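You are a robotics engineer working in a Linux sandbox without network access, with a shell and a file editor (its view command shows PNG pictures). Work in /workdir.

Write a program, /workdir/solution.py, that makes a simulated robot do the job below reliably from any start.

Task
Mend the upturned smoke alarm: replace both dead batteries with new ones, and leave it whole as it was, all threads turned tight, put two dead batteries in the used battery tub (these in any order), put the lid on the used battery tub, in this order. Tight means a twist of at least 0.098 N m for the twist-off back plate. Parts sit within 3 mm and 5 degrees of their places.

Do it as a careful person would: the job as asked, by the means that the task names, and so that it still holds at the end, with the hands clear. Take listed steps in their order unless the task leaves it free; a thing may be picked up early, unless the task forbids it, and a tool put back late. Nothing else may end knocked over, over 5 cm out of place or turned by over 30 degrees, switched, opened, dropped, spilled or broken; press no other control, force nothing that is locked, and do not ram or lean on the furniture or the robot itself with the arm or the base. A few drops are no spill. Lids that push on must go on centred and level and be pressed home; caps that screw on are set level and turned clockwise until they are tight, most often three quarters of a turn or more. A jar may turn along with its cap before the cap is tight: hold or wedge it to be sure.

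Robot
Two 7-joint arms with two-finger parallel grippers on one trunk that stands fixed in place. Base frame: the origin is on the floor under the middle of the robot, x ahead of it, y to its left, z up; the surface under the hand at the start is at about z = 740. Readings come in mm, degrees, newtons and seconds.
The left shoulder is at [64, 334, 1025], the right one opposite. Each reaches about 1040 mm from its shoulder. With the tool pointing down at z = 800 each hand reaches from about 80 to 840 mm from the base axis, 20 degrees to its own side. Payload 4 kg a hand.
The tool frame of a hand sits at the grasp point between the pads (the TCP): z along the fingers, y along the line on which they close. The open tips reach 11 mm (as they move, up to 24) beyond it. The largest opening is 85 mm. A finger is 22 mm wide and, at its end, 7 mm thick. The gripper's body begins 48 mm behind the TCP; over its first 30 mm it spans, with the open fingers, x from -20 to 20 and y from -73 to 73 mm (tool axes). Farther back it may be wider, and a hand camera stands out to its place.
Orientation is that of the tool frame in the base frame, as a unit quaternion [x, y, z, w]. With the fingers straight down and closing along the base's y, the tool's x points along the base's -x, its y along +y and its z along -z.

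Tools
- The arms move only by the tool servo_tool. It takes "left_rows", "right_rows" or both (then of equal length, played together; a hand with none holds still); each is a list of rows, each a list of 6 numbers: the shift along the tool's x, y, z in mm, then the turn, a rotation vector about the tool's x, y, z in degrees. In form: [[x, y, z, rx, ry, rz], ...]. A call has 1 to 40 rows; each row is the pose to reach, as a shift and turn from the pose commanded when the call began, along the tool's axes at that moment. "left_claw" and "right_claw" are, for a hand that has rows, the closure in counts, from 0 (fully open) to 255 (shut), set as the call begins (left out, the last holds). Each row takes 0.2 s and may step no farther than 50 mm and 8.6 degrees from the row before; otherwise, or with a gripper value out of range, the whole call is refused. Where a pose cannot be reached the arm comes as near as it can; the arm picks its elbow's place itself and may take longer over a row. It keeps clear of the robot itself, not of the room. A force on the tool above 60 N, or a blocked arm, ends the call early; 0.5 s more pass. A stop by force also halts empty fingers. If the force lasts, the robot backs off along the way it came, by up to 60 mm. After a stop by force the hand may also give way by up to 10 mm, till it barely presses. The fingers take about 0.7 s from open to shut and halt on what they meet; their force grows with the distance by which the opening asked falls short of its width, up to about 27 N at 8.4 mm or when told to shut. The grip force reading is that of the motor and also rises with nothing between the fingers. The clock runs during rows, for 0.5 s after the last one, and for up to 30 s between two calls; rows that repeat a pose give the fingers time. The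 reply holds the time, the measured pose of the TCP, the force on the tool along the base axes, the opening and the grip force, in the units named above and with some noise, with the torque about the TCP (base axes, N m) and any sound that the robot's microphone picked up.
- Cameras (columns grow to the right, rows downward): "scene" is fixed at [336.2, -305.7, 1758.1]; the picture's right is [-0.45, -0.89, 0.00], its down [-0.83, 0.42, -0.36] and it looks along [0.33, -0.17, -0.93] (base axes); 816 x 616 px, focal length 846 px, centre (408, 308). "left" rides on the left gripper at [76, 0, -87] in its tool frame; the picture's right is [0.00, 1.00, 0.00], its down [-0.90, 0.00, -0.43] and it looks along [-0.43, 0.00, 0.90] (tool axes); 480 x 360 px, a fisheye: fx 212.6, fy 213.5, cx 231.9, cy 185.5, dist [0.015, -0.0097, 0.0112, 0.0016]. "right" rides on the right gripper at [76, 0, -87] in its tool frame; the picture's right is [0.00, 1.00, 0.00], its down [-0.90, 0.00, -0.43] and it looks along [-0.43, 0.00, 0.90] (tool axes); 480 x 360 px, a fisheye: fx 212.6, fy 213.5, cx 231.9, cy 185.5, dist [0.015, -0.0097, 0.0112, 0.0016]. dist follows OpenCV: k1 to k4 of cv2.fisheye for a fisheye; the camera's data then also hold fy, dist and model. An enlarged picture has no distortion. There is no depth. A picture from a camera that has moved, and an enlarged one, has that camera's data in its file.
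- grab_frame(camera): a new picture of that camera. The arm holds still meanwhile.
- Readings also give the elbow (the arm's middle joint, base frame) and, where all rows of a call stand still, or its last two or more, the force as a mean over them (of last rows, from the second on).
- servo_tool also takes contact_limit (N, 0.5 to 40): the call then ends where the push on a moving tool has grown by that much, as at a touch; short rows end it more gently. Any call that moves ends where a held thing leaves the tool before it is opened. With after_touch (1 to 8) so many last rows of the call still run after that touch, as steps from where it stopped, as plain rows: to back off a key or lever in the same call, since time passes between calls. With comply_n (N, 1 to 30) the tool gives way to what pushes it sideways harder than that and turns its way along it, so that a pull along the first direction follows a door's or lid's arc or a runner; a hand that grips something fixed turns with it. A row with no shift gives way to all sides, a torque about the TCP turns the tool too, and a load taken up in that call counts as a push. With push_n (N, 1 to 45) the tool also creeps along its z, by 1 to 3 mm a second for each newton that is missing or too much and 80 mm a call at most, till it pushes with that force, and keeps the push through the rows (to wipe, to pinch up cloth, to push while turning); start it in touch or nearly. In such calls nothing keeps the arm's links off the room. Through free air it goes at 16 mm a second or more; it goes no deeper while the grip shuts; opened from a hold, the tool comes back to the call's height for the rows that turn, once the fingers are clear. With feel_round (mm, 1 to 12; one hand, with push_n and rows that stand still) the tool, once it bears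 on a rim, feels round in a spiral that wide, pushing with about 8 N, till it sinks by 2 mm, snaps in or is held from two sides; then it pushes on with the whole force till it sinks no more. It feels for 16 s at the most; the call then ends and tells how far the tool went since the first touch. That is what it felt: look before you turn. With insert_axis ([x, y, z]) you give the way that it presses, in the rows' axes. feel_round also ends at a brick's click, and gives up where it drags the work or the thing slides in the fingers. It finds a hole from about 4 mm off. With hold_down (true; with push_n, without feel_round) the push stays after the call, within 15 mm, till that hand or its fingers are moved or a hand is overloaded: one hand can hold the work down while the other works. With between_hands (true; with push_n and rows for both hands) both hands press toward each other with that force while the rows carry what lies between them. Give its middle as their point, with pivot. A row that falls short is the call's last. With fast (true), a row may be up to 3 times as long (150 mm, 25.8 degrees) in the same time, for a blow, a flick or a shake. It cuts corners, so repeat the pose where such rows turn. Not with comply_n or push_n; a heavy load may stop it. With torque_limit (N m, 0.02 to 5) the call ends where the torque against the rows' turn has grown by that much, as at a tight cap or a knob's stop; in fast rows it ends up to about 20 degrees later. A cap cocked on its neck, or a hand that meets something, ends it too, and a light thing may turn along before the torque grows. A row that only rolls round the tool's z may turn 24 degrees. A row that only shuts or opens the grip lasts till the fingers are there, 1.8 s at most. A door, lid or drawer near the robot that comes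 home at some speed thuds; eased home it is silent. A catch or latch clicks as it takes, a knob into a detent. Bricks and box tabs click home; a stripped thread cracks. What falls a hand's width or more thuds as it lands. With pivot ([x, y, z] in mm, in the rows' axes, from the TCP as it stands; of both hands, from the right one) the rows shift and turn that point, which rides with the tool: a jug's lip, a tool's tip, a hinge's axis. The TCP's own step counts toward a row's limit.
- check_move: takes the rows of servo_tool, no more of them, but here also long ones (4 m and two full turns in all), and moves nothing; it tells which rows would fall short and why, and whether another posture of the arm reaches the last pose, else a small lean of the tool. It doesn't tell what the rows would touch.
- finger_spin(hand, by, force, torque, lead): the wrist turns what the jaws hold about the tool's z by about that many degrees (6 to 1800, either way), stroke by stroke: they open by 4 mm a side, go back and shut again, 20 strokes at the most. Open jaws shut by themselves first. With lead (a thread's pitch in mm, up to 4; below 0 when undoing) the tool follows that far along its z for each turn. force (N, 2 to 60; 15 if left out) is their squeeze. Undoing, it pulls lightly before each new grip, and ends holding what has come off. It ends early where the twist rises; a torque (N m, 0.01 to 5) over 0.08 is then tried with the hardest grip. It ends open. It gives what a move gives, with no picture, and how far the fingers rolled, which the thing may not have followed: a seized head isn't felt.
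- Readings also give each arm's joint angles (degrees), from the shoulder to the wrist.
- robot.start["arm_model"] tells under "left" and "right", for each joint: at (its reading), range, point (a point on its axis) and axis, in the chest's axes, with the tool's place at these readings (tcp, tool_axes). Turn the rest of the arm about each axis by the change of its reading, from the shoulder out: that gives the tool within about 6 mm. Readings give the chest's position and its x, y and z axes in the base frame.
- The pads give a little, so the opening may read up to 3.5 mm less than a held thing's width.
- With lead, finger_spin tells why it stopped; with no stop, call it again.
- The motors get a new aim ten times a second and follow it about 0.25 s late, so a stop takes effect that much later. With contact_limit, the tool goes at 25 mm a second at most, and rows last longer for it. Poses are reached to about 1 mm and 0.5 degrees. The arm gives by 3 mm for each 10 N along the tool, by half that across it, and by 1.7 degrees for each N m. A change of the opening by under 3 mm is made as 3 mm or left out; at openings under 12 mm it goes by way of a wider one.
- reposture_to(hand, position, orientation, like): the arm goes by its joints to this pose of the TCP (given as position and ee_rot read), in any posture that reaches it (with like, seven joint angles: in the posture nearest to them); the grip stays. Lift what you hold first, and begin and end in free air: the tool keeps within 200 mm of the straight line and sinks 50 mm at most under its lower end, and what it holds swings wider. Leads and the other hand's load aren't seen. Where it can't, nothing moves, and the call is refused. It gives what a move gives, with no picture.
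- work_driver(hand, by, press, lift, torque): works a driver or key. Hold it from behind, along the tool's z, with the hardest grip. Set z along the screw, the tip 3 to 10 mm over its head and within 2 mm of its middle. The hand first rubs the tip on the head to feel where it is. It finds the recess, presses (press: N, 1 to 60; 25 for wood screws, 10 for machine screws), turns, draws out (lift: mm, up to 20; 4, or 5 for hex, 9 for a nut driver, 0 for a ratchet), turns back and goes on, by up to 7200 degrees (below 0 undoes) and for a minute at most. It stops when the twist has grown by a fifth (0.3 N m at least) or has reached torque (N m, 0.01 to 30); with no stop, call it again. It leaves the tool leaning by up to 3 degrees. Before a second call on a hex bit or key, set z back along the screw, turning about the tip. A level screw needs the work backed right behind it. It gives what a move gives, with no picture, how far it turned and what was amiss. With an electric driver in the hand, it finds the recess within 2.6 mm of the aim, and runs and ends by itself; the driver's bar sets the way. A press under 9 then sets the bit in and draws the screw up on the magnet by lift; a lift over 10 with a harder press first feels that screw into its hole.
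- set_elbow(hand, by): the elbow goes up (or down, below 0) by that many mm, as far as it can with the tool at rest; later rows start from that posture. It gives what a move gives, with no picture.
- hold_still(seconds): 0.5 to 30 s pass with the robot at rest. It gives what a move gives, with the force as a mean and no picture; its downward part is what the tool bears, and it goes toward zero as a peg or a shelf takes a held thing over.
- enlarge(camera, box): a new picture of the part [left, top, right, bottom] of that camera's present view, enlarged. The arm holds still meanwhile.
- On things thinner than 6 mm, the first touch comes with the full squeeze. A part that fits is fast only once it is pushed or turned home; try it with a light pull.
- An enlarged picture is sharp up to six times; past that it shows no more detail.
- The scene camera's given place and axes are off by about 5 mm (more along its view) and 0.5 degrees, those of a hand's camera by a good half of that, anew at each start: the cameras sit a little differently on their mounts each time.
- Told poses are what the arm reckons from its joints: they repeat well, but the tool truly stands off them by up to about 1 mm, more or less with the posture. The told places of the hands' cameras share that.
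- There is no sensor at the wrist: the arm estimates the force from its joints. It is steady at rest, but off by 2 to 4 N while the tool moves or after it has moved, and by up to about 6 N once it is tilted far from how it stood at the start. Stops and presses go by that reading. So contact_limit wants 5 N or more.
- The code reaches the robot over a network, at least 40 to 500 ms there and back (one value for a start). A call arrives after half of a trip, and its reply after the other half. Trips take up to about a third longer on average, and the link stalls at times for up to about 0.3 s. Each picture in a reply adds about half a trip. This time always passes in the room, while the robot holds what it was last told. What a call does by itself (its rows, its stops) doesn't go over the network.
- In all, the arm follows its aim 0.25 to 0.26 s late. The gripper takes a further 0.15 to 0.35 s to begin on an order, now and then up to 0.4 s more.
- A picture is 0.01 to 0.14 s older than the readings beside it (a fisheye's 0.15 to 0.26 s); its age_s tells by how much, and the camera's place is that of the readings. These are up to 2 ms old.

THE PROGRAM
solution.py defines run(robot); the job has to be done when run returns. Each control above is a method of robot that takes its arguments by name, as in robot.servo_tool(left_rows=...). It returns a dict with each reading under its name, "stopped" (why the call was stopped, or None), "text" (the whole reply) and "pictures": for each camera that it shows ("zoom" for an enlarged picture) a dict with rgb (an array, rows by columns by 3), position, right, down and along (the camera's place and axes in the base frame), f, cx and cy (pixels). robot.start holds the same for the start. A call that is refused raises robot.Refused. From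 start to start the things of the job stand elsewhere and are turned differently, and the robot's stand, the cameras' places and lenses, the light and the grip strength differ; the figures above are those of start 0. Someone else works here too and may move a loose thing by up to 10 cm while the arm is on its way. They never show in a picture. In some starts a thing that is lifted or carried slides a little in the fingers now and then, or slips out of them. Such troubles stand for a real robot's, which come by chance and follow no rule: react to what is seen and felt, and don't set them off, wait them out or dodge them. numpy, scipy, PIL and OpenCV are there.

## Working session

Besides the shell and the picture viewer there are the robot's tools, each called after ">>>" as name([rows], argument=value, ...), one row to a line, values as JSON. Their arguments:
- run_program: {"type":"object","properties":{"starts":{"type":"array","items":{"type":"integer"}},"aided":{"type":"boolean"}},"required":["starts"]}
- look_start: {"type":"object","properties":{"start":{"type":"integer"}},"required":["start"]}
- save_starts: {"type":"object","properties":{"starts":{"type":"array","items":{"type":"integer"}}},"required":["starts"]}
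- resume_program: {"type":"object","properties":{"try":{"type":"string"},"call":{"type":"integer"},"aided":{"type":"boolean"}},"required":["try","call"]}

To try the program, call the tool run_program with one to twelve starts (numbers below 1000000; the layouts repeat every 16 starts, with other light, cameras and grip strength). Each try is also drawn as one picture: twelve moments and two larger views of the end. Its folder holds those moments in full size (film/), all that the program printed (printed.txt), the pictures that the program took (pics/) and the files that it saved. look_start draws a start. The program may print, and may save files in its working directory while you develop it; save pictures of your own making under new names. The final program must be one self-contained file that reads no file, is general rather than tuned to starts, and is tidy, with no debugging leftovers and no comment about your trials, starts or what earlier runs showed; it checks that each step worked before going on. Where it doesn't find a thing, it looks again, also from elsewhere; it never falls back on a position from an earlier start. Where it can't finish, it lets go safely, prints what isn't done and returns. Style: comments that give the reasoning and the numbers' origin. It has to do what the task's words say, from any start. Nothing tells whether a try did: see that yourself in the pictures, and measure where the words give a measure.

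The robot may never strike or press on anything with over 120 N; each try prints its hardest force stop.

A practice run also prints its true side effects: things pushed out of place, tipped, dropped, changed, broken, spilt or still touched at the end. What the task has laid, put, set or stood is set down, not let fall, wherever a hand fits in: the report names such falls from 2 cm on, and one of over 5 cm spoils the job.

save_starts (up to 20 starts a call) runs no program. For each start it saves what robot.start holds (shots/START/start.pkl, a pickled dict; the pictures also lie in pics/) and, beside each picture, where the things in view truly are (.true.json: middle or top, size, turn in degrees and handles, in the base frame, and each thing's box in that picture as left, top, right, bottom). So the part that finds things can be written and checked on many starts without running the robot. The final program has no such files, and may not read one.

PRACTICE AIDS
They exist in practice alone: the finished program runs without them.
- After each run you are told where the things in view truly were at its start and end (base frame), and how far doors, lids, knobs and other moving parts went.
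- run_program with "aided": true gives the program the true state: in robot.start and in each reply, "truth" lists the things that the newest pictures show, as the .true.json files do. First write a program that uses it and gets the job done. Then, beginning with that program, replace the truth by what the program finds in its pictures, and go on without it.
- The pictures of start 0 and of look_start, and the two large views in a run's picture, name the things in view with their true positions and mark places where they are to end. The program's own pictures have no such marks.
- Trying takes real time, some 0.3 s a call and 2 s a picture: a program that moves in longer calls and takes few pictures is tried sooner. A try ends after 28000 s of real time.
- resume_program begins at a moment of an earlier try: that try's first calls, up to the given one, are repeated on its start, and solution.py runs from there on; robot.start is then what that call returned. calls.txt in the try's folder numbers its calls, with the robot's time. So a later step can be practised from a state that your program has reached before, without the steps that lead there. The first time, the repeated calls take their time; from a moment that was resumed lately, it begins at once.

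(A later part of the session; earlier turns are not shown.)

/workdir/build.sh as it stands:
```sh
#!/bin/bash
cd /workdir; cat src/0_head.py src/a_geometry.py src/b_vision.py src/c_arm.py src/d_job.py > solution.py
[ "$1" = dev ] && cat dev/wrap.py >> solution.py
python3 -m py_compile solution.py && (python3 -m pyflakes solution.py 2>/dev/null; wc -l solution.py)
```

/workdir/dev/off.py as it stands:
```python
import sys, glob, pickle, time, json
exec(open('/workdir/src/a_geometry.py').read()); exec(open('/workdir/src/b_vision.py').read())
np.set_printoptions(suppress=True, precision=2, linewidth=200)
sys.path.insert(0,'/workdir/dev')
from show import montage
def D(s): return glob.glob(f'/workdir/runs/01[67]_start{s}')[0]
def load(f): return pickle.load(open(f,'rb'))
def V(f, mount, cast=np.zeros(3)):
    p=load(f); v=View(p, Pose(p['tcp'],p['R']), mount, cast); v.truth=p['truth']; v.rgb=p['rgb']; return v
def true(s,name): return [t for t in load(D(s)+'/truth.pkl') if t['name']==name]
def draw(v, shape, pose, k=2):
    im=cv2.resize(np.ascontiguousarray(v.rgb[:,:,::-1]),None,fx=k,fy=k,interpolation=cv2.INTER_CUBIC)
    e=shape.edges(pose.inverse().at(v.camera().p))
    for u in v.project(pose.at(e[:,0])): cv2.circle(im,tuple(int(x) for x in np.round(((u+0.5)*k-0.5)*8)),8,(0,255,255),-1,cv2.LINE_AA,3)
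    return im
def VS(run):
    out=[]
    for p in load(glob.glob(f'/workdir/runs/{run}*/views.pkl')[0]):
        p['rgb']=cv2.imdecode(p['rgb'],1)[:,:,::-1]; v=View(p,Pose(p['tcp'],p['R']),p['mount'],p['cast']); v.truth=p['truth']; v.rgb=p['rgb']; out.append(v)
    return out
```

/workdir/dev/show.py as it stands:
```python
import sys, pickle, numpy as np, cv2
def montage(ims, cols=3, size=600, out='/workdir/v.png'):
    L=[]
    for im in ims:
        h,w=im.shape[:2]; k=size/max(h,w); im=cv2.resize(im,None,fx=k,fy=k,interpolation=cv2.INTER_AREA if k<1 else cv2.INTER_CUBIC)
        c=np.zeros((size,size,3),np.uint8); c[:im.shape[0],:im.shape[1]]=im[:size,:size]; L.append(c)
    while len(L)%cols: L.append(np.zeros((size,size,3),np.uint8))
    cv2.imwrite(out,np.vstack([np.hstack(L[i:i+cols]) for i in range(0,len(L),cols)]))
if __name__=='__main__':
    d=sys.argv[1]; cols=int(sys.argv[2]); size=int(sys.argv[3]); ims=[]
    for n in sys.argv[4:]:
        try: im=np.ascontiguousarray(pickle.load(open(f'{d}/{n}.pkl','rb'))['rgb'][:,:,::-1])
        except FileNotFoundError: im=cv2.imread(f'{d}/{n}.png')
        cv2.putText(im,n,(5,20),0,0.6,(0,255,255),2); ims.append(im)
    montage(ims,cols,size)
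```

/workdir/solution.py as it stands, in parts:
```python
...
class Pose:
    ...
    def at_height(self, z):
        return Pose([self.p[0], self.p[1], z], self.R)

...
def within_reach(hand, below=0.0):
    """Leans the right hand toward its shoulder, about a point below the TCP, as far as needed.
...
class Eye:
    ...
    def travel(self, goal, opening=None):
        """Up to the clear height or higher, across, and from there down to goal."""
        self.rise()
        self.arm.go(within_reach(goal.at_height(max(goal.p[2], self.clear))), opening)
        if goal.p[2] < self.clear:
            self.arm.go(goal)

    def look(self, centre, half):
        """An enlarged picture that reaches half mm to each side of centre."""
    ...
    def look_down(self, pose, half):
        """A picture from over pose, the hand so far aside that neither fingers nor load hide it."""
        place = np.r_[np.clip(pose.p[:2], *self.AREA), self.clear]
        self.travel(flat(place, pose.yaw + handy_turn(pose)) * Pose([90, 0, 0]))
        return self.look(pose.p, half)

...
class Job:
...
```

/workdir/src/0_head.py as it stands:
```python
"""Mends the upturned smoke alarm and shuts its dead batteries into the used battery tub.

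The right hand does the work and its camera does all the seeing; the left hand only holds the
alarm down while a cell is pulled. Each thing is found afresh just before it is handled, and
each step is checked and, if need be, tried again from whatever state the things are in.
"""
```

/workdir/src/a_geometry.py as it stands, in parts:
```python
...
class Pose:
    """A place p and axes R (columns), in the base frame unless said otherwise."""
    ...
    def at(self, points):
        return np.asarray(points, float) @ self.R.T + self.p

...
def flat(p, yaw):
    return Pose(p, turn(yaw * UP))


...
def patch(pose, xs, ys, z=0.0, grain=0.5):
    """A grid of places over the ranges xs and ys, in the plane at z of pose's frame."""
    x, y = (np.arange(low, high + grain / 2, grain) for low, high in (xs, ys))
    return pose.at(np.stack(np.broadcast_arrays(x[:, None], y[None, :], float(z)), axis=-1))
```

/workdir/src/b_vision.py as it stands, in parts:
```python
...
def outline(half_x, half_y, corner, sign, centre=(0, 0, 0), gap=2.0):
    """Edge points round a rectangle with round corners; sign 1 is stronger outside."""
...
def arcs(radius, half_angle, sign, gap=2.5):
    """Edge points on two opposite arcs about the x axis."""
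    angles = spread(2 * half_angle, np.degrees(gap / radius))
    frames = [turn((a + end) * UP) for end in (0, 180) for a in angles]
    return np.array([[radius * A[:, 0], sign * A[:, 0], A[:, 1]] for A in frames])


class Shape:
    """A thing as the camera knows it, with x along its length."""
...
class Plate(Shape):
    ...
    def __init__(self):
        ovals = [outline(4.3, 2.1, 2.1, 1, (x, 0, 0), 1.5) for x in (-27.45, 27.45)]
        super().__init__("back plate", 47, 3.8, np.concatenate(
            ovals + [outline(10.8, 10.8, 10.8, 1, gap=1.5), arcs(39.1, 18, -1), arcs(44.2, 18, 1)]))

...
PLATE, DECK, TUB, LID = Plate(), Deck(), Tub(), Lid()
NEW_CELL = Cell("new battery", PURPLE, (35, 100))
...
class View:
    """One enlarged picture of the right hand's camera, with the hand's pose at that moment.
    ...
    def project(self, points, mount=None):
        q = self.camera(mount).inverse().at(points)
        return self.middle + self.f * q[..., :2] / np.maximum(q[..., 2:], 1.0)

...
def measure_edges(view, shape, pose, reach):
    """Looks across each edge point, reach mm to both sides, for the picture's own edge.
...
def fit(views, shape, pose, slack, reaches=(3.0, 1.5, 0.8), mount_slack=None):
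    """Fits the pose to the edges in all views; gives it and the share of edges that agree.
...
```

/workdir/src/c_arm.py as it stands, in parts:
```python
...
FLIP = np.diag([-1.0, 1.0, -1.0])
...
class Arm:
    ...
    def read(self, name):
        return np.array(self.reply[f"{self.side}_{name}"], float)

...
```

```bash
cd /workdir && ls runs/016_start32 | head -50; ls /tmp/*.py; python3 -c "
import pickle,numpy as np
np.set_printoptions(suppress=True,precision=2)
M=pickle.load(open('/tmp/M.pkl','rb'))
for s in M: print(s,M[s][0],M[s][1])
print(np.mean([M[s][0] for s in M],0),np.std([M[s][0] for s in M],0))
"; cat runs/016_start32/solution.py 2>/dev/null | tail -60
```

```text
cal0.pkl
cal1.pkl
cal2.pkl
cal3.pkl
cal4.pkl
calls.txt
cell00.pkl
cell01.pkl
cell10.pkl
cell11.pkl
film
film.png
lid00.pkl
lid01.pkl
pics
printed.txt
raw0.pkl
raw1.pkl
solution.py
sv00.pkl
sv01.pkl
sv10.pkl
sv11.pkl
truth.pkl
tub00.pkl
tub01.pkl
/tmp/a.py
/tmp/t1.py
/tmp/t2.py
/tmp/t3.py
/tmp/t4.py
/tmp/t5.py
/tmp/t6.py
/tmp/t7.py
/tmp/t8.py
32 [ 1.74 -2.36 -1.07  0.07 -0.52 -0.03] [ 700.42 -418.23  795.  ]
33 [ 1.9   0.03  2.44  0.07 -0.12 -0.  ] [ 650.49 -419.74  795.  ]
34 [ 0.26 -1.16 -1.57 -0.28  0.16  0.03] [ 749.67 -469.84  795.  ]
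35 [-2.16 -0.91  2.38 -0.73  0.01  0.04] [ 650.75 -420.28  795.  ]
36 [ 2.99 -2.17  1.04 -0.37 -0.76  0.1 ] [ 649.07 -420.09  795.  ]
37 [ 2.95  0.35  1.87  0.16 -0.45 -0.11] [ 650.97 -419.19  795.  ]
38 [ 4.9   0.43 -3.69 -0.06 -0.27  0.1 ] [ 700.66 -419.49  795.  ]
39 [ 1.43  1.48  6.09  0.74 -0.57  0.01] [ 649.45 -419.72  795.  ]
40 [ 3.9   0.34 -4.76 -0.25 -0.99  0.02] [ 649.97 -418.78  795.  ]
41 [ 1.77 -3.34  0.06 -0.29 -0.07 -0.08] [ 651.01 -419.62  795.  ]
42 [ 3.43  0.19 -2.87  0.16 -0.19  0.01] [ 649.66 -469.75  795.  ]
43 [-2.82 -0.05  4.13 -1.07  0.83  0.03] [ 649.95 -418.68  795.  ]
44 [-0.87 -2.48  2.44 -0.56  0.67  0.07] [ 650.38 -418.46  795.  ]
45 [ 0.98  2.09  3.38 -0.05 -0.27  0.08] [ 649.86 -419.4   795.  ]
46 [ 4.93 -1.1   1.43 -0.46 -0.56 -0.08] [ 700.29 -420.24  795.  ]
47 [ 2.61  0.94 -5.52  0.13 -0.48  0.03] [ 651.01 -420.38  795.  ]
[ 1.75 -0.48  0.36 -0.17 -0.22  0.01] [2.2  1.48 3.22 0.41 0.46 0.06]
        r = s.r.enlarge(camera=cam, box=[int(b) for b in box]); s.tr = r.get('truth'); s.save(r['pictures']['zoom'], name); return r['pictures']['zoom']
    def look(s, c, half, name):
        pic = dict(s.r.start['pictures'][s.h]) if s.h in s.r.start['pictures'] else dict(f=212.6, fy=213.5, cx=231.9, cy=185.5, dist=[0.015, -0.0097, 0.0112, 0.0016], model='fisheye')
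        R = s.rot(); pic.update(position=s.pos() + R @ [76, 0, -87], right=R[:, 1], down=R @ [-0.9022, 0, -0.4313], along=R @ [-0.4313, 0, 0.9022])
        u = project(pic, c)
        return s.zoom(s.h, [max(u[0]-half,0), max(u[1]-half,0), min(u[0]+half,480), min(u[1]+half,360)], name)
    def say(s, *names):
        for t in s.tr or []:
            if any(n in t['name'] for n in names): print('   TRUE', t)

def project(pic, P):
    d = np.asarray(P, float) - pic['position']
    x, y, z = d @ pic['right'], d @ pic['down'], d @ pic['along']
    if pic.get('model') == 'fisheye':
        r = np.hypot(x, y); th = np.arctan2(r, z); k = pic['dist']
        td = th * (1 + k[0]*th**2 + k[1]*th**4 + k[2]*th**6 + k[3]*th**8)
        sc = td / np.maximum(r, 1e-9)
        return np.stack([pic['cx'] + pic['f'] * x * sc, pic['cy'] + pic['fy'] * y * sc], -1)
    return np.stack([pic['cx'] + pic['f'] * x / z, pic['cy'] + pic.get('fy', pic['f']) * y / z], -1)
def claw(w): return int(np.clip(round((85.4 - w) / 0.337), 0, 255))
def tip(w): return 11 + np.sqrt(57.5**2 - (37 - (85 - w) / 2)**2) - 44
def truth(r, name): return [t for t in r.get('truth', []) if t['name'] == name and 'centre' in t]

def clamp(p):
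    p = np.array(p, float); S = np.array([60, -335, 1025.])
    dz = p[2] + 309.6 - S[2]; rmax = np.sqrt(725**2 - dz**2); d = p[:2] - S[:2]; n = np.linalg.norm(d)
    if n > rmax: p[:2] = S[:2] + d * rmax / n
    return p

def run(robot):
    a = Arm(robot); l = Arm(robot, 'left')
    def sh(tag=''):
        if a.last['stopped'] or np.linalg.norm(a.pos() - a.p) > 3: print('odd', a.p, a.pos(), a.last['stopped'])
    a.show = sh; l.show = lambda tag='': None
    l.go([376,100,1040], down(130))
    T = {}
    def note():
        for t in a.tr:
            if 'centre' in t: T[(t['name'], tuple(t['centre']))] = t
    for k, y in enumerate((-480, -280)):
        a.go([600,y,1000], down(90))
        a.frame('right', 'raw%d' % k); note()
        for j, x in enumerate((730, 470)):
            a.look([x, y-40, 750], 120, 'sv%d%d' % (k, j)); note()
    get = lambda n: [t for t in T.values() if t['name'] == n]
    for n in ('upturned smoke alarm', 'used battery tub', 'green tub lid', 'fresh battery'):
        print(n[:12], [(t['centre'][:2], t['yaw']) for t in get(n)], end=' ')
    pickle.dump(list(T.values()), open('truth.pkl', 'wb'))
    c = np.array(get('upturned smoke alarm')[0]['centre'], float); c[2] = 795
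    a.go(clamp(c + [0,0,130]), down(90)); a.look(c, 55, 'cal4')
    for k, yaw in enumerate((0, 90, 180, 270)):
        a.go(c + [0,0,55], down(yaw)); a.look(c, 75, 'cal%d' % k)
    for n, tag, z, half in (('used battery tub', 'tub', 776, 85), ('green tub lid', 'lid', 751, 80), ('fresh battery', 'cell', 751, 55)):
        for i, t in enumerate(get(n)):
            c = np.array(t['centre'], float); c[2] = z
            yaw = (t['yaw'] + 180 + 15) % 360 - 15
            if tag != 'cell': yaw = t['yaw'] % 180 + (180 if t['yaw'] % 180 < 60 else 0)
            R = down(min(yaw, 325))
            for j, back in enumerate((70, 0)):
                a.go(clamp(np.r_[c[:2], 850] - back * R[:, 0]), R); a.look(c, half, '%s%d%d' % (tag, i, j))
```

```bash
cd /workdir && cat > /tmp/t9.py <<'E'
exec(open('dev/off.py').read())
M=load('/tmp/M.pkl'); FLIP=np.diag([-1.,1,-1])
def VH(f,m):
    p=load(f); v=View(p, Pose(p['tcp'],p['R']@FLIP), m, np.zeros(3)); v.truth=p['truth']; v.rgb=p['rgb']; return v
P0=PLATE.points.copy()
def rms(vs,shape,p,reach=.8):
    r=[]
    for v in vs:
        pts,pix,ac,tr=measure_edges(v,shape,p,reach); r+=list(np.sum((pix-v.project(p.at(pts)))*ac,axis=1))
    return float(np.sqrt(np.mean(np.minimum(np.square(r),.36))))
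if __name__=='__main__':
  N={}
  for s in range(32,48):
    out=[]
    for k in (0.975,0.98,0.985,0.99,1.0):
        m=np.r_[FLIP@M[s][0][:3],FLIP@M[s][0][3:]]
        vs=[VH(D(s)+'/cal%d.pkl'%i,m) for i in range(5)]
        PLATE.points=P0.copy(); PLATE.points[:,0]*=k
        p,q=fit(vs,PLATE,flat(M[s][1],-90),[3,3,0,0,0,3],(3,1.5,.8,.8),[3,3,3,.4,.4,.4])
        out.append(round(rms(vs,PLATE,p),3))
        if k==0.985: N[s]=(m.copy(),p.p,p.R)
    print(s,out,N[s][0],N[s][1])
  print(np.mean([N[s][0] for s in N],0),np.std([N[s][0] for s in N],0))
  pickle.dump(N,open('/tmp/N.pkl','wb'))
E
python3 /tmp/t9.py
```

```text
32 [0.263, 0.263, 0.263, 0.264, 0.268] [ 0.12 -2.51 -0.7  -0.01 -0.25  0.05] [ 700.36 -418.25  795.  ]
33 [0.132, 0.128, 0.126, 0.128, 0.139] [-0.16  0.07 -4.17 -0.07  0.13 -0.03] [ 650.49 -419.74  795.  ]
34 [0.146, 0.138, 0.131, 0.128, 0.129] [ 1.47 -0.91 -0.18  0.23  0.41 -0.11] [ 749.67 -469.84  795.  ]
35 [0.287, 0.284, 0.281, 0.278, 0.281] [ 3.85 -0.97 -4.23  0.76  0.25 -0.06] [ 650.73 -420.26  795.  ]
36 [0.236, 0.235, 0.237, 0.24, 0.248] [-1.29 -2.12 -2.92  0.39 -0.55 -0.17] [ 649.05 -420.06  795.  ]
37 [0.336, 0.338, 0.342, 0.349, 0.361] [-1.26  0.22 -3.59 -0.13 -0.21  0.2 ] [ 650.87 -419.23  795.  ]
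38 [0.163, 0.161, 0.16, 0.164, 0.174] [-3.09  0.49  1.92  0.07 -0.02 -0.17] [ 700.65 -419.5   795.  ]
39 [0.201, 0.204, 0.204, 0.205, 0.216] [ 0.32  1.66 -7.84 -0.81 -0.32 -0.05] [ 649.47 -419.73  795.  ]
40 [0.183, 0.183, 0.187, 0.192, 0.204] [-2.25  0.22  2.92  0.28 -0.79  0.  ] [ 649.95 -418.79  795.  ]
41 [0.214, 0.208, 0.205, 0.201, 0.201] [-0.02 -3.37 -1.78  0.27  0.19  0.17] [ 651.01 -419.64  795.  ]
42 [0.141, 0.14, 0.137, 0.139, 0.152] [-1.7   0.23  1.04 -0.18  0.04 -0.  ] [ 649.67 -469.74  795.  ]
43 [0.346, 0.341, 0.335, 0.333, 0.326] [ 4.61 -0.88 -5.92  1.35  1.1  -0.01] [ 649.77 -418.67  795.  ]
44 [0.267, 0.26, 0.257, 0.256, 0.256] [ 2.81 -2.43 -4.37  0.56  0.94 -0.07] [ 650.37 -418.4   795.  ]
45 [0.239, 0.238, 0.238, 0.238, 0.242] [ 0.65  1.92 -5.06  0.13 -0.04 -0.16] [ 649.83 -419.39  795.  ]
46 [0.154, 0.156, 0.16, 0.167, 0.185] [-3.21 -1.18 -3.19  0.46 -0.34  0.14] [ 700.28 -420.24  795.  ]
47 [0.281, 0.277, 0.277, 0.276, 0.277] [-1.62  1.06  4.37 -0.14 -0.4  -0.08] [ 650.97 -420.24  795.  ]
[-0.05 -0.53 -2.11  0.2   0.01 -0.02] [2.24 1.49 3.29 0.46 0.49 0.11]
```

```bash
cd /workdir && cat > /tmp/t10.py <<'E'
__name__='x'
exec(open('/tmp/t9.py').read())
from multiprocessing import Pool
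N=load('/tmp/N.pkl')
def scaled(shape,kx,ky=None):
    import copy
    class S(type(shape)):
        def __init__(s): s.__dict__.update(shape.__dict__)
        def edges(s,eye):
            e=shape.edges(eye).copy(); e[:,0]*=[kx,ky or kx,1]; return e
    return S()
def job(s):
    out={}
    m0=N[s][0].copy(); m0[2]+=1.0
    for shape,name,tag,z in ((TUB,'used battery tub','tub',776),(LID,'green tub lid','lid',751),(NEW_CELL,'fresh battery','cell',751)):
        ts=[t for t in true(s,name) if 'centre' in t]
        for i,t in enumerate(ts[:2 if tag=='cell' else 1]):
            try: vs=[VH(D(s)+'/%s%d%d.pkl'%(tag,i,j),m0) for j in (0,1)]
            except FileNotFoundError: continue
            for k in (0.97,0.98,0.99,1.0,1.01):
                S=scaled(shape,k)
                p,q=fit(vs,S,flat(np.r_[t['centre'][:2],z],t['yaw']),[3,3,3,0,0,3],(3,1.5,.8,.8))
                out[(tag,i,k)]=(q,rms(vs,S,p),*(p.p-np.r_[t['centre'][:2],z]))
    return out
R=Pool(8).map(job,range(32,48))
for tag in ('tub','lid','cell'):
    for k in (0.97,0.98,0.99,1.0,1.01):
        a=np.array([r[key] for r in R for key in r if key[0]==tag and key[2]==k]); a=a[np.abs(a[:,2:]).max(1)<6]
        print(tag,k,len(a),'q,rms',np.round(a[:,:2].mean(0),3).tolist(),'d',a[:,2:].mean(0),'sd',a[:,2:].std(0))
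E
nproc; OMP_NUM_THREADS=1 python3 /tmp/t10.py
```

```text
2Traceback (most recent call last):
  File "/tmp/t10.py", line 25, in <module>
    R=Pool(8).map(job,range(32,48))
    return self._map_async(func, iterable, mapstar, chunksize).get()
           ~~~~~~~~~~~~~~~~~~~~~~~~~~~~~~~~~~~~~~~~~~~~~~~~~~~~~~~^^
    raise self._value
    put(task)
    ~~~^^^^^^
    self._send_bytes(_ForkingPickler.dumps(obj))
                     ~~~~~~~~~~~~~~~~~~~~~^^^^^
    cls(buf, protocol).dump(obj)
    ~~~~~~~~~~~~~~~~~~~~~~~^^^^^
_pickle.PicklingError: Can't pickle <function job at 0x7f77c0fdc720>: import of module 'x' failed
```

```bash
cd /workdir && sed -i 's/R=Pool(8).map(job,range(32,48))/R=list(map(job,range(32,48)))/' /tmp/t10.py && OMP_NUM_THREADS=1 python3 /tmp/t10.py
```

```text
tub 0.97 15 q,rms [0.66, 0.36] d [0.3  0.23 3.78] sd [0.78 0.58 1.44]
tub 0.98 16 q,rms [0.683, 0.361] d [0.2  0.35 2.57] sd [0.71 0.6  1.2 ]
tub 0.99 16 q,rms [0.724, 0.347] d [0.14 0.42 1.07] sd [0.74 0.57 1.08]
tub 1.0 16 q,rms [0.785, 0.313] d [ 0.04  0.46 -0.22] sd [0.76 0.59 0.86]
tub 1.01 16 q,rms [0.819, 0.291] d [ 0.01  0.53 -1.42] sd [0.7  0.6  0.84]
lid 0.97 11 q,rms [0.675, 0.356] d [ 0.09 -0.34  4.12] sd [0.69 0.88 0.96]
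lid 0.98 16 q,rms [0.745, 0.317] d [ 0.1  -0.15  3.42] sd [0.61 0.8  1.16]
lid 0.99 16 q,rms [0.787, 0.301] d [0.02 0.1  1.9 ] sd [0.62 0.89 0.96]
lid 1.0 16 q,rms [0.816, 0.28] d [-0.01  0.27  0.49] sd [0.62 0.91 0.7 ]
lid 1.01 16 q,rms [0.807, 0.285] d [ 0.    0.52 -0.7 ] sd [0.56 0.86 0.69]
cell 0.97 32 q,rms [0.701, 0.351] d [0.13 0.28 1.41] sd [0.69 0.84 0.98]
cell 0.98 32 q,rms [0.746, 0.33] d [0.15 0.26 0.62] sd [0.69 0.85 0.96]
cell 0.99 32 q,rms [0.796, 0.301] d [ 0.17  0.25 -0.16] sd [0.69 0.88 1.02]
cell 1.0 32 q,rms [0.826, 0.282] d [ 0.19  0.24 -0.94] sd [0.7  0.93 1.07]
cell 1.01 32 q,rms [0.803, 0.296] d [ 0.2   0.22 -1.44] sd [0.72 1.02 1.03]
```

```bash
cd /workdir && python3 - <<'E'
import re
s=open('src/b_vision.py').read()
s=s.replace("ovals = [outline(4.3, 2.1, 2.1, 1, (x, 0, 0), 1.5) for x in (-27.45, 27.45)]","ovals = [outline(4.25, 2.05, 2.05, 1, (x, 0, 0), 1.5) for x in (-27.0, 27.0)]")
s=s.replace("[outline(10.8, 10.8, 10.8, 1, gap=1.5), arcs(39.1, 18, -1), arcs(44.2, 18, 1)]","[outline(10.65, 10.65, 10.65, 1, gap=1.5), arcs(38.5, 18, -1), arcs(43.5, 18, 1)]")
open('src/b_vision.py','w').write(s)
E
cat > /tmp/t11.py <<'E'
__name__='x'
exec(open('/tmp/t9.py').read())
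vs=VS('019_start33'); m=vs[0].mount
p,q=fit([vs[i] for i in (6,7,8,9,10,11)],PLATE,flat([650.7,-419.7,795.9],-90.2),[3,3,0,0,0,3],(3,1.5,.8,.8),[3,3,3,.4,.4,.4])
print(p.p,q,m)
print('locate',fit([vs[13],vs[14]],PLATE,p,[3,3,3,8,8,3])[0].p)
def scaled(pts,k):
    P=pts.copy(); P[:,0]*=[k,k,1]; return Shape('x',50,0,P)
for name,pts in (('squares',DECK.squares),('rim',DECK.rim.points),('rim out',DECK.rim.points[:len(DECK.rim.points)//2+1])):
  for k in (0.97,0.98,0.99,1.0,1.01):
    S=scaled(pts,k); v=[vs[19],vs[20]]
    d,q=fit(v,S,flat([650.5,-421,792.2],-89),[3,3,3,0,0,3],(3,1.5,.8,.8))
    print(name,k,d.p,round(q,2),round(rms(v,S,d),3))
for i in (17,19,20): print([ (t['name'],t['centre'],t['yaw'],t['foot_top_z']) for t in vs[i].truth if 'upturned' in t['name'] and 'centre' in t])
print(true(33,'green tub lid'))
E
python3 /tmp/t11.py; grep -A4 "> lower" runs/019_start33/log.txt | cut -c1-200
```

```text
[ 650.73 -419.67  795.9 ] 0.9679006934165955 [-0.23  0.15 -3.15 -0.25  0.15  0.16]
locate [ 650.71 -419.78  795.87]
squares 0.97 [ 650.82 -420.5   791.95] 0.47 0.454
squares 0.98 [ 650.79 -420.39  791.3 ] 0.54 0.428
squares 0.99 [ 650.77 -420.33  790.42] 0.56 0.421
squares 1.0 [ 650.76 -420.27  789.66] 0.66 0.383
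squares 1.01 [ 650.76 -419.96  789.39] 0.74 0.34
rim 0.97 [ 650.78 -420.05  793.65] 0.34 0.5
rim 0.98 [ 650.75 -419.69  793.25] 0.5 0.441
rim 0.99 [ 650.74 -419.56  792.31] 0.61 0.385
rim 1.0 [ 650.77 -419.66  790.93] 0.64 0.368
rim 1.01 [ 650.84 -419.78  789.54] 0.81 0.324
rim out 0.97 [ 650.75 -419.98  793.77] 0.37 0.488
rim out 0.98 [ 650.76 -419.54  793.45] 0.61 0.39
rim out 0.99 [ 650.77 -419.56  792.24] 0.6 0.391
rim out 1.0 [ 650.79 -419.68  790.8 ] 0.63 0.376
rim out 1.01 [ 650.85 -419.74  789.52] 0.74 0.342
[('upturned smoke alarm', [650.0, -420.0, 771.0], -89.0, [748.0, 795.0])]
[('upturned smoke alarm', [650.0, -420.0, 771.0], -89.0, [748.0, 795.0])]
[('upturned smoke alarm', [651.0, -420.0, 771.0], -89.0, [748.0, 795.0])]
[{'name': 'green tub lid', 'centre': [709.0, -247.0, 745.0], 'size': [96.0, 58.0, 11.0], 'yaw': -58.0, 'tilt': 0, 'foot_top_z': [740.0, 751.0]}]
> lower [ 510.7 -419.7  744.4] y-90.2 l[0. 0.] 4
> feel [ 510.7 -420.3  754.2] y89.8 l[-0.  0.] 12
      #57 t98 r [ 510.5 -420.4  763.8] y89.8 F [-0.7 -0.1  1.7] Tz 0.09 op 54.1 {'contact_limit': 6}  (right hand): the force on the tool changed by as mu 
<  feel 9.59
<  lower 1.59
--
> lower [ 572.5 -246.1  751.6] y-117.3 l[0. 0.] 16
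> feel [ 572.5 -246.   763.1] y62.7 l[ 0.1 -0. ] 24
      #93 t169 r [ 572.7 -246.   770.9] y62.7 F [ 0.3 -0.7  1.6] Tz 0.1 op 13.9 {'contact_limit': 6}  (right hand): the force on the tool changed by as mu 
<  feel 7.81
<  lower -0.19
--
> lower [ 572.5 -245.9  751.6] y-117.2 l[0. 0.] 16
> feel [ 572.7 -245.6  762.9] y62.8 l[-0.2  0.1] 24
      #126 t230 r [ 573.9 -246.2  784.7] y62.5 F [-1.3  0.   0.8] Tz 0.09 op 13.9 {'contact_limit': 6}  (right hand): the force on the tool changed by as mu 
<  feel 21.76
<  lower 13.76
```

```bash
cd /workdir && sed -n 60,68p runs/019_start33/calls.txt | cut -c1-150; cat > dev/probe1.py <<'E'

def _run(robot):
    robot.start = dict(robot.grab_frame(camera='right'))
    job = Job(robot); e = job.eye
    e.mount[:] = [-0.23,0.15,-3.15,-0.25,0.15,0.16]; e.table = 740.6
    for c, half in (([650.5,-420,792], 65), ([573,-245,776], 70), ([709,-247,751], 75), ([583,-548,751], 45)):
        c = np.array(c, float)
        for yaw in (15, 105, 195, 285):
            e.travel(within_reach(flat(c, yaw).at_height(e.clear)), 85); e.look(c, half)
        e.look_down(flat(c, 90), half + 30)
E
./build.sh dev && cat dev/probe1.py >> solution.py; sed -i 's/if n == .enlarge.: _S/if n == "grab_frame": pass\n            elif n == "enlarge": _S/' dev/wrap.py && ./build.sh dev && cat dev/probe1.py >> solution.py
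```

```text
60 102.3 s servo_tool
61 104.1 s servo_tool
62 106.2 s servo_tool
63 108.0 s servo_tool
64 108.2 s enlarge
65 110.5 s servo_tool
66 110.8 s enlarge
67 117.1 s servo_tool
68 118.3 s servo_tool
1196 solution.py
1197 solution.py
```

>>> resume_program(try="019_start33", call=66, aided=true)

```text
start 33: the program ran to its end; ended at 111 s after 1 calls; force stops 0; side effects: none; picture: runs/020_start33/film.png
truly, at the start (base frame, mm): fresh battery middle [583.0, -548.0, 751.0], turned -97.0 degrees; fresh battery middle [631.0, -555.0, 751.0], turned 83.0 degrees; twist-off back plate middle [650.0, -420.0, 795.0], turned -90.0 degrees; dead battery middle [665.0, -421.0, 783.0], turned -90.0 degrees; used battery tub top [573.0, -245.0, 744.0], turned -117.0 degrees; used battery tub middle [573.0, -245.0, 758.0], turned -117.0 degrees; orange terminal plug middle [546.0, -41.0, 756.0], turned -90.0 degrees; white terminal plug middle [546.0, 11.0, 756.0], turned -90.0 degrees; yellow terminal plug middle [546.0, -93.0, 756.0], turned -90.0 degrees; blue terminal plug middle [546.0, 63.0, 756.0], turned -90.0 degrees; red fuse carrier middle [604.0, -41.0, 756.0], turned -90.0 degrees; grey relay middle [604.0, 11.0, 758.0], turned -90.0 degrees; red fuse carrier middle [604.0, -93.0, 756.0], turned -90.0 degrees; grey relay middle [604.0, 63.0, 758.0], turned -90.0 degrees; small clear tray middle [607.0, -551.0, 746.0], turned -97.0 degrees; upturned smoke alarm middle [650.0, -420.0, 771.0], turned -90.0 degrees
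truly, at the end (base frame, mm): fresh battery middle [583.0, -548.0, 751.0], turned -97.0 degrees; fresh battery middle [631.0, -555.0, 751.0], turned 83.0 degrees; twist-off back plate middle [511.0, -420.0, 744.0], turned -90.0 degrees; dead battery middle [636.0, -421.0, 783.0], turned -89.0 degrees; dead battery middle [665.0, -420.0, 783.0], turned -89.0 degrees; used battery tub top [573.0, -245.0, 744.0], turned -117.0 degrees; used battery tub middle [573.0, -245.0, 758.0], turned -117.0 degrees; upturned smoke alarm middle [650.0, -420.0, 771.0], turned -89.0 degrees; green tub lid middle [709.0, -247.0, 745.0], turned -58.0 degrees; battery leaflet middle [900.0, -367.0, 873.0], turned -89.0 degrees; small clear tray middle [607.0, -551.0, 746.0], turned -97.0 degrees; wing nut middle [662.0, -93.0, 755.0], turned -90.0 degrees; red fuse carrier middle [604.0, -93.0, 756.0], turned -90.0 degrees; yellow terminal plug middle [546.0, -93.0, 756.0], turned -90.0 degrees; display unit middle [733.0, -67.0, 757.0], turned -90.0 degrees; brass thumb nut middle [662.0, -41.0, 753.0], turned -90.0 degrees
on.py", line 729, in __init__
    self.right, self.left = Arm(robot, "right"), Arm(robot, "left")
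                            ~~~^^^^^^^^^^^^^^^^
  File "solution.py", line 465, in __init__
    self.aim = self.pose
               ^^^^^^^^^
  File "solution.py", line 474, in pose
    return Pose(self.read("position"), Rotation.from_quat(self.read("ee_rot")).as_matrix() @ FLIP)
                ~~~~~~~~~^^^^^^^^^^^^
  File "solution.py", line 470, in read
    return np.array(self.reply[f"{self.side}_{name}"], float)
                    ~~~~~~~~~~^^^^^^^^^^^^^^^^^^^^^^^
KeyError: 'right_position'
```

```bash
cd /workdir && sed -i "s/    robot.start = dict(robot.grab_frame(camera='right'))/    robot.start = dict(robot.hold_still(seconds=0.5), pictures=robot.grab_frame(camera='right')['pictures'])/" dev/probe1.py && ./build.sh dev && cat dev/probe1.py >> solution.py
```

```text
1197 solution.py
```

>>> resume_program(try="019_start33", call=66, aided=true)

```text
start 33: the program ran to its end; ended at 205 s after 46 calls; force stops 0; side effects: none; picture: runs/021_start33/film.png
truly, at the start (base frame, mm): fresh battery middle [583.0, -548.0, 751.0], turned -97.0 degrees; fresh battery middle [631.0, -555.0, 751.0], turned 83.0 degrees; twist-off back plate middle [650.0, -420.0, 795.0], turned -90.0 degrees; dead battery middle [665.0, -421.0, 783.0], turned -90.0 degrees; used battery tub top [573.0, -245.0, 744.0], turned -117.0 degrees; used battery tub middle [573.0, -245.0, 758.0], turned -117.0 degrees; orange terminal plug middle [546.0, -41.0, 756.0], turned -90.0 degrees; white terminal plug middle [546.0, 11.0, 756.0], turned -90.0 degrees; yellow terminal plug middle [546.0, -93.0, 756.0], turned -90.0 degrees; blue terminal plug middle [546.0, 63.0, 756.0], turned -90.0 degrees; red fuse carrier middle [604.0, -41.0, 756.0],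 turned -90.0 degrees; grey relay middle [604.0, 11.0, 758.0], turned -90.0 degrees; red fuse carrier middle [604.0, -93.0, 756.0], turned -90.0 degrees; grey relay middle [604.0, 63.0, 758.0], turned -90.0 degrees; small clear tray middle [607.0, -551.0, 746.0], turned -97.0 degrees; upturned smoke alarm middle [650.0, -420.0, 771.0], turned -90.0 degrees
truly, at the end (base frame, mm): fresh battery middle [583.0, -548.0, 751.0], turned -97.0 degrees; fresh battery middle [631.0, -555.0, 751.0], turned 83.0 degrees; twist-off back plate middle [511.0, -420.0, 744.0], turned -90.0 degrees; dead battery middle [636.0, -421.0, 783.0], turned -89.0 degrees; dead battery middle [665.0, -420.0, 783.0], turned -89.0 degrees; used battery tub top [573.0, -245.0, 744.0], turned -117.0 degrees; used battery tub middle [573.0, -245.0, 758.0], turned -117.0 degrees; upturned smoke alarm middle [650.0, -420.0, 771.0], turned -89.0 degrees; small clear tray middle [607.0, -551.0, 746.0], turned -97.0 degrees; green tub lid middle [709.0, -247.0, 745.0], turned -58.0 degrees; battery leaflet middle [900.0, -367.0, 873.0], turned -89.0 degrees; blue terminal plug middle [546.0, 63.0, 756.0], turned -90.0 degrees; white terminal plug middle [546.0, 11.0, 756.0], turned -90.0 degrees; orange terminal plug middle [546.0, -41.0, 756.0], turned -90.0 degrees; grey relay middle [604.0, 63.0, 758.0], turned -90.0 degrees; grey relay middle [604.0, 11.0, 758.0], turned -90.0 degrees
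```

```bash
cd /workdir && cat > /tmp/t12.py <<'E'
__name__='x'
exec(open('/tmp/t9.py').read())
vs=VS('021_start33')
def sc(shape,k,pts=None):
    class S(Shape):
        def edges(s,eye):
            e=(shape.edges(eye) if pts is None else pts).copy(); e[:,0]*=[k,k,1]; return e
    return S('x',50,0)
for name,shape,pts,i,p0 in (('squares',DECK,DECK.squares,0,flat([650.5,-420,791],-89)),('rim',DECK.rim,None,0,flat([650.5,-420,791],-89)),('tub',TUB,None,5,flat([573,-245,776],-117)),('lid',LID,None,10,flat([709,-247,751],-58)),('cell',NEW_CELL,None,15,flat([583,-548,751],-97))):
  for k in (0.98,0.99,1.0,1.01,1.02):
    S=sc(shape,k,pts); v=vs[i:i+5]
    d,q=fit(v,S,p0,[3,3,3,0,0,3],(3,1.5,.8,.8))
    print(name,k,d.p,round(d.yaw,1),round(q,2),round(rms(v,S,d),3), fit(v[4:],S,d,[3,3,0,0,0,3])[0].p-d.p)
d,q=fit(vs[:5],sc(DECK,1,DECK.squares),flat([650.5,-420,791],-89),[3,3,3,0,0,3],(3,1.5,.8,.8))
montage([draw(vs[i],DECK,d,2) for i in (0,4)],2,900)
E
python3 /tmp/t12.py
```

```text
squares 0.98 [ 650.74 -420.3   791.28] -88.5 0.55 0.435 [ 0.03 -0.23  0.  ]
squares 0.99 [ 650.73 -420.02  790.98] -88.5 0.75 0.378 [ 0.02 -0.26  0.  ]
squares 1.0 [ 650.72 -419.8   790.58] -88.5 0.96 0.217 [ 0.02 -0.22  0.  ]
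squares 1.01 [ 650.73 -419.8   790.33] -88.5 1.0 0.138 [ 0.02 -0.05  0.  ]
squares 1.02 [ 650.72 -419.83  789.84] -88.5 0.84 0.328 [0.01 0.02 0.  ]
rim 0.98 [ 650.69 -420.2   792.51] -89.0 0.47 0.469 [ 0.08 -0.06  0.  ]
rim 0.99 [ 650.76 -419.96  791.81] -89.0 0.64 0.404 [ 0.01 -0.05  0.  ]
rim 1.0 [ 650.74 -419.8   791.01] -89.0 0.88 0.254 [ 0.02 -0.04  0.  ]
rim 1.01 [ 650.72 -419.77  790.49] -90.1 0.93 0.311 [ 0.03 -0.04  0.  ]
rim 1.02 [ 650.71 -419.83  790.27] -90.2 0.76 0.52 [0.06 0.01 0.  ]
tub 0.98 [ 573.18 -245.79  776.6 ] -116.8 0.41 0.474 [ 0.19 -0.2   0.  ]
tub 0.99 [ 573.2  -245.68  775.96] -116.9 0.61 0.424 [ 0.11 -0.04  0.  ]
tub 1.0 [ 573.22 -245.5   775.35] -116.8 0.81 0.325 [0.16 0.08 0.  ]
tub 1.01 [ 573.25 -245.42  774.84] -116.9 0.9 0.253 [0.16 0.07 0.  ]
tub 1.02 [ 573.26 -245.47  774.23] -116.9 0.73 0.37 [0.25 0.25 0.  ]
lid 0.98 [ 709.26 -246.57  753.63] -57.5 0.4 0.47 [ 0.08 -0.03  0.  ]
lid 0.99 [ 709.29 -246.61  751.99] -57.5 0.49 0.439 [ 0.05 -0.06  0.  ]
lid 1.0 [ 709.23 -246.6   750.85] -57.5 0.56 0.409 [ 0.07 -0.06  0.  ]
lid 1.01 [ 709.11 -246.6   749.94] -57.5 0.48 0.455 [0.12 0.05 0.  ]
lid 1.02 [ 709.01 -246.46  749.16] -57.5 0.33 0.495 [0.14 0.21 0.  ]
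cell 0.98 [ 582.71 -547.94  749.91] -97.1 0.35 0.491 [0.41 0.37 0.  ]
cell 0.99 [ 582.8  -547.72  749.52] -97.4 0.29 0.51 [0.33 0.38 0.  ]
cell 1.0 [ 582.92 -547.31  749.28] -97.3 0.31 0.504 [0.22 0.31 0.  ]
cell 1.01 [ 582.68 -547.18  750.43] -97.3 0.3 0.495 [0.09 0.59 0.  ]
cell 1.02 [ 582.57 -547.18  751.26] -97.4 0.27 0.491 [0.22 0.92 0.  ]
```

View /workdir/v.png

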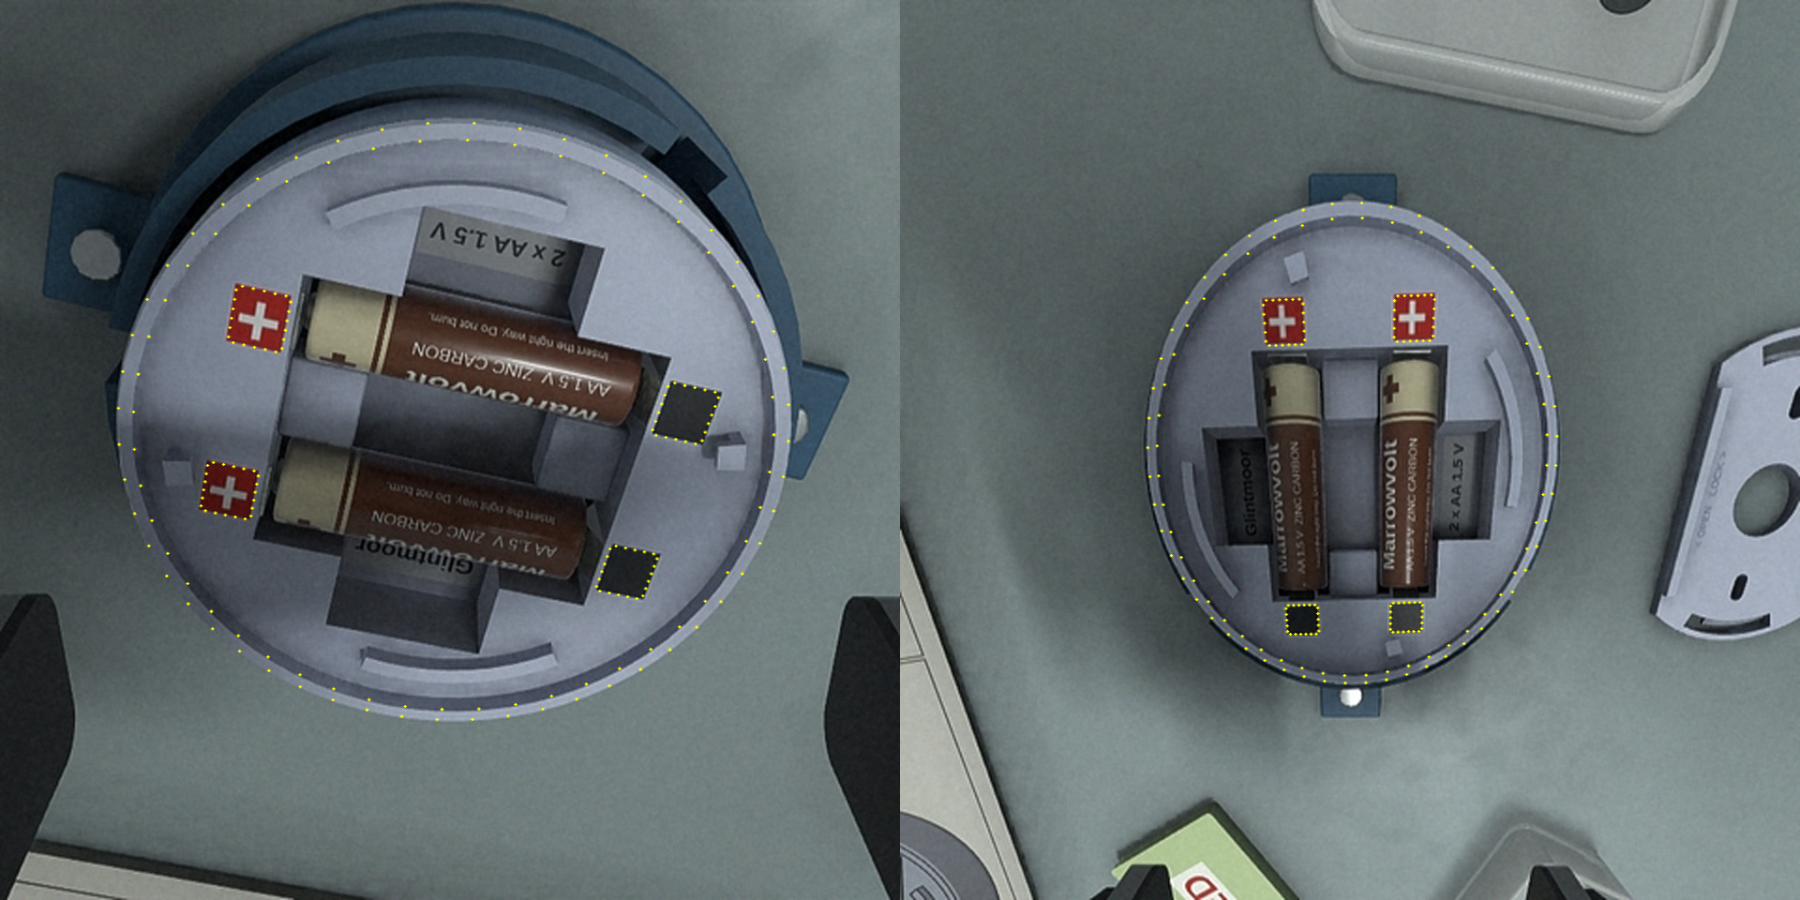

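```bash
cd /workdir && sed -i "s/    return S('x',50,0)/    o=S('x',50,0); o.tint=shape.tint; return o/; s/for k in (0.98,0.99,1.0,1.01,1.02)/for k in (0.995,1.0,1.005,1.01,1.015)/; /^montage/d" /tmp/t12.py && python3 /tmp/t12.py
```

```text
squares 0.995 [ 650.73 -419.86  790.82] -88.5 0.84 0.313 [ 0.02 -0.27  0.  ]
squares 1.0 [ 650.72 -419.8   790.58] -88.5 0.96 0.217 [ 0.02 -0.22  0.  ]
squares 1.005 [ 650.72 -419.81  790.46] -88.5 1.0 0.137 [ 0.02 -0.09  0.  ]
squares 1.01 [ 650.73 -419.8   790.33] -88.5 1.0 0.138 [ 0.02 -0.05  0.  ]
squares 1.015 [ 650.72 -419.81  790.09] -88.5 0.99 0.227 [ 0.01 -0.04  0.  ]
rim 0.995 [ 650.76 -419.86  791.42] -89.0 0.78 0.341 [ 0.02 -0.04  0.  ]
rim 1.0 [ 650.74 -419.8   791.01] -89.0 0.88 0.254 [ 0.02 -0.04  0.  ]
rim 1.005 [ 650.73 -419.78  790.66] -89.5 0.92 0.215 [ 0.02 -0.02  0.  ]
rim 1.01 [ 650.72 -419.77  790.49] -90.1 0.93 0.311 [ 0.03 -0.04  0.  ]
rim 1.015 [ 650.72 -419.79  790.4 ] -90.0 0.91 0.445 [ 0.04 -0.02  0.  ]
tub 0.995 [ 573.22 -245.59  775.66] -116.8 0.69 0.381 [0.12 0.04 0.  ]
tub 1.0 [ 573.22 -245.5   775.35] -116.8 0.81 0.325 [0.16 0.08 0.  ]
tub 1.005 [ 573.25 -245.39  775.1 ] -116.8 0.9 0.261 [0.14 0.03 0.  ]
tub 1.01 [ 573.25 -245.42  774.84] -116.9 0.9 0.253 [0.16 0.07 0.  ]
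tub 1.015 [ 573.24 -245.47  774.56] -116.9 0.84 0.302 [0.19 0.14 0.  ]
lid 0.995 [ 709.29 -246.7   751.64] -57.5 0.77 0.344 [ 0.11 -0.13  0.  ]
lid 1.0 [ 709.27 -246.68  751.26] -57.5 0.91 0.258 [ 0.06 -0.03  0.  ]
lid 1.005 [ 709.24 -246.66  750.9 ] -57.5 0.92 0.215 [0.06 0.03 0.  ]
lid 1.01 [ 709.21 -246.64  750.59] -57.5 0.9 0.244 [0.08 0.08 0.  ]
lid 1.015 [ 709.2  -246.62  750.26] -57.5 0.82 0.309 [0.09 0.08 0.  ]
cell 0.995 [ 583.58 -548.05  750.67] -97.4 0.87 0.294 [ 0.2  -0.07  0.  ]
cell 1.0 [ 583.6  -547.98  750.55] -97.4 0.89 0.299 [ 0.21 -0.08  0.  ]
cell 1.005 [ 583.6  -547.96  750.42] -97.4 0.81 0.318 [0.25 0.   0.  ]
cell 1.01 [ 583.61 -547.99  750.35] -97.4 0.76 0.345 [0.28 0.18 0.  ]
cell 1.015 [ 583.62 -548.    750.3 ] -97.4 0.72 0.373 [0.32 0.34 0.  ]
```

```bash
cd /workdir && sed -n 51,94p runs/019_start33/log.txt | cut -c1-170; cat > /tmp/t13.py <<'E'
exec(open('dev/off.py').read())
vs=VS('021_start33'); d=flat([650.72,-419.8,790.4],-88.5)
ims=[]
for i,z in ((4,0),(4,4),(0,4),(2,4)):
    v=vs[i]; P=patch(d,(-55,55),(-55,55),z,0.125); px=v.project(P).astype(np.float32)
    im=cv2.remap(np.ascontiguousarray(v.rgb[:,:,::-1]),px,None,cv2.INTER_CUBIC)
    for r in (30,35,40,45): cv2.circle(im,(440,440),r*8,(0,255,255),1)
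    ims.append(im)
montage(ims[1:],3,660)
E
python3 /tmp/t13.py
```

```text
> grip back plate [ 650.6 -420.3  796.9] y-90.5 l[-0.4  0. ] [ 650.7 -419.7  795.9] y-90.2 l[0. 0.]
      #33 t61 r [ 650.7 -420.3  850.7] y89.5 F [ 0.1  0.6 -1.1] Tz 0.0 op 63.6 {'right_claw': 66}  
      #34 t62 r [ 650.1 -420.1  833.1] y89.4 F [-0.1 -0.3 -0.1] Tz -0.11 op 63.6   
> feel [ 650.6 -420.3  814.8] y89.5 l[0. 0.] 2.00
      #35 t65 r [ 650.9 -420.4  814.8] y89.5 F [ 0.6 -0.9  1.7] Tz 0.05 op 63.6 {'contact_limit': 6}  
<  feel 0.01
      #36 t67 r [ 650.9 -420.9  814.7] y89.5 F [ 0.8 -1.5 -0.9] Tz -0.09 op 54.1 {'right_claw': 255}  
   held [  0.6   0.  -17.8] y180.0 l[ 0. -0.]  TRUE d=[ 0.9 -0.3  1.9] dy=-0.5 tilt 0
> undo_plate
> twist 1 28.00 37.00 0.35
      #37 t68 r [ 650.6 -420.8  814.8] y96.0 F [-2.9  0.1  0. ] Tz -0.1 op 54.1   
      #38 t70 r [ 650.6 -420.5  814.8] y103.2 F [-0.9 -1.1  0.7] Tz -0.04 op 54.1   
      #39 t71 r [ 650.7 -420.5  814.9] y110.4 F [-0.5 -1.   1.3] Tz -0.07 op 54.1   
      #40 t73 r [ 650.8 -420.4  814.9] y117.3 F [ 0.2  0.4 -0.3] Tz -0.11 op 54.1   
      #41 t74 r [ 650.8 -420.5  814.9] y118.2 F [-0.6 -0.1  0.4] Tz -0.05 op 54.1   
      #42 t75 r [ 650.8 -420.4  814.9] y119.3 F [-1.5 -1.   1.1] Tz -0.03 op 54.1   
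      #43 t77 r [ 650.8 -420.4  815. ] y120.3 F [-0.2  0.  -0.8] Tz -0.03 op 54.1   
      #44 t78 r [ 650.8 -420.4  815. ] y121.3 F [-0.6  0.3 -1.1] Tz 0.04 op 54.1   
      #45 t80 r [ 650.8 -420.5  815. ] y122.4 F [-0.8  0.3 -0.1] Tz 0.06 op 54.1   
      #46 t81 r [ 650.8 -420.5  815. ] y123.3 F [-0.1 -0.4  0. ] Tz 0.0 op 54.1   
      #47 t82 r [ 650.8 -420.6  815. ] y124.3 F [-0.3 -1.6  0.6] Tz -0.1 op 54.1   
      #48 t84 r [ 650.8 -420.4  815. ] y125.2 F [-0.5 -1.6 -0.8] Tz -0.14 op 54.1   
      #49 t85 r [ 650.8 -420.4  815. ] y126.3 F [ 0.  -1.3  0.6] Tz -0.05 op 54.1   
      #50 t86 r [ 650.8 -420.4  815. ] y127.2 F [-2.  -1.2  0.3] Tz -0.04 op 54.1   
      #51 t88 r [ 650.8 -420.4  815. ] y126.3 F [-1.9 -0.1  1. ] Tz -0.07 op 54.1   
      #52 t90 r [ 650.9 -420.7  822. ] y126.3 F [-1.4 -1.1 -1.8] Tz -0.14 op 54.1   
      #53 view 15
    fit rim 1 [ 651.5 -420.8  792.9] y-90.2 l[0. 0.] q0.56  TRUE d=[ 1.5 -0.8 21.9] dy=-1.2 tilt 0
    fit rim 1 [ 651.1 -419.8  798. ] y-90.2 l[0. 0.] q0.32  TRUE d=[ 1.1  0.2 27. ] dy=-1.2 tilt 0
> lay_aside
      #54 t92 r [ 651.4 -420.9  850.1] y126.3 F [-0.7 -0.6 -0.6] Tz -0.14 op 54.1   
      #55 t94 r [ 510.8 -419.8  850.9] y89.9 F [0.5 0.4 0.4] Tz -0.01 op 54.1   
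      #56 t96 r [ 510.7 -420.4  787.6] y89.4 F [-0.4 -0.6 -1.1] Tz 0.1 op 54.1   
> lower [ 510.7 -419.7  744.4] y-90.2 l[0. 0.] 4
> feel [ 510.7 -420.3  754.2] y89.8 l[-0.  0.] 12
      #57 t98 r [ 510.5 -420.4  763.8] y89.8 F [-0.7 -0.1  1.7] Tz 0.09 op 54.1 {'contact_limit': 6}  (right hand): the force on the tool changed by as mu 
<  feel 9.59
<  lower 1.59
> put_down
      #58 t100 r [ 510.7 -420.3  763.8] y89.8 F [-0.5 -0.1  1.2] Tz 0.08 op 54.1   
      #59 t101 r [ 510.7 -420.3  763.8] y89.8 F [-0.5 -0.2  1.2] Tz 0.08 op 62.9 {'right_claw': 66}  
      #60 t102 r [ 510.7 -420.3  763.8] y89.8 F [-0.5 -0.1  1.1] Tz 0.09 op 62.9   
      #61 t104 r [ 510.8 -420.1  784.4] y89.8 F [ 0.1  0.  -1.6] Tz -0.25 op 62.9   
      #62 t106 r [ 510.6 -419.9  850.6] y89.8 F [ 0.1 -0.7 -1.1] Tz -0.26 op 62.9   
```

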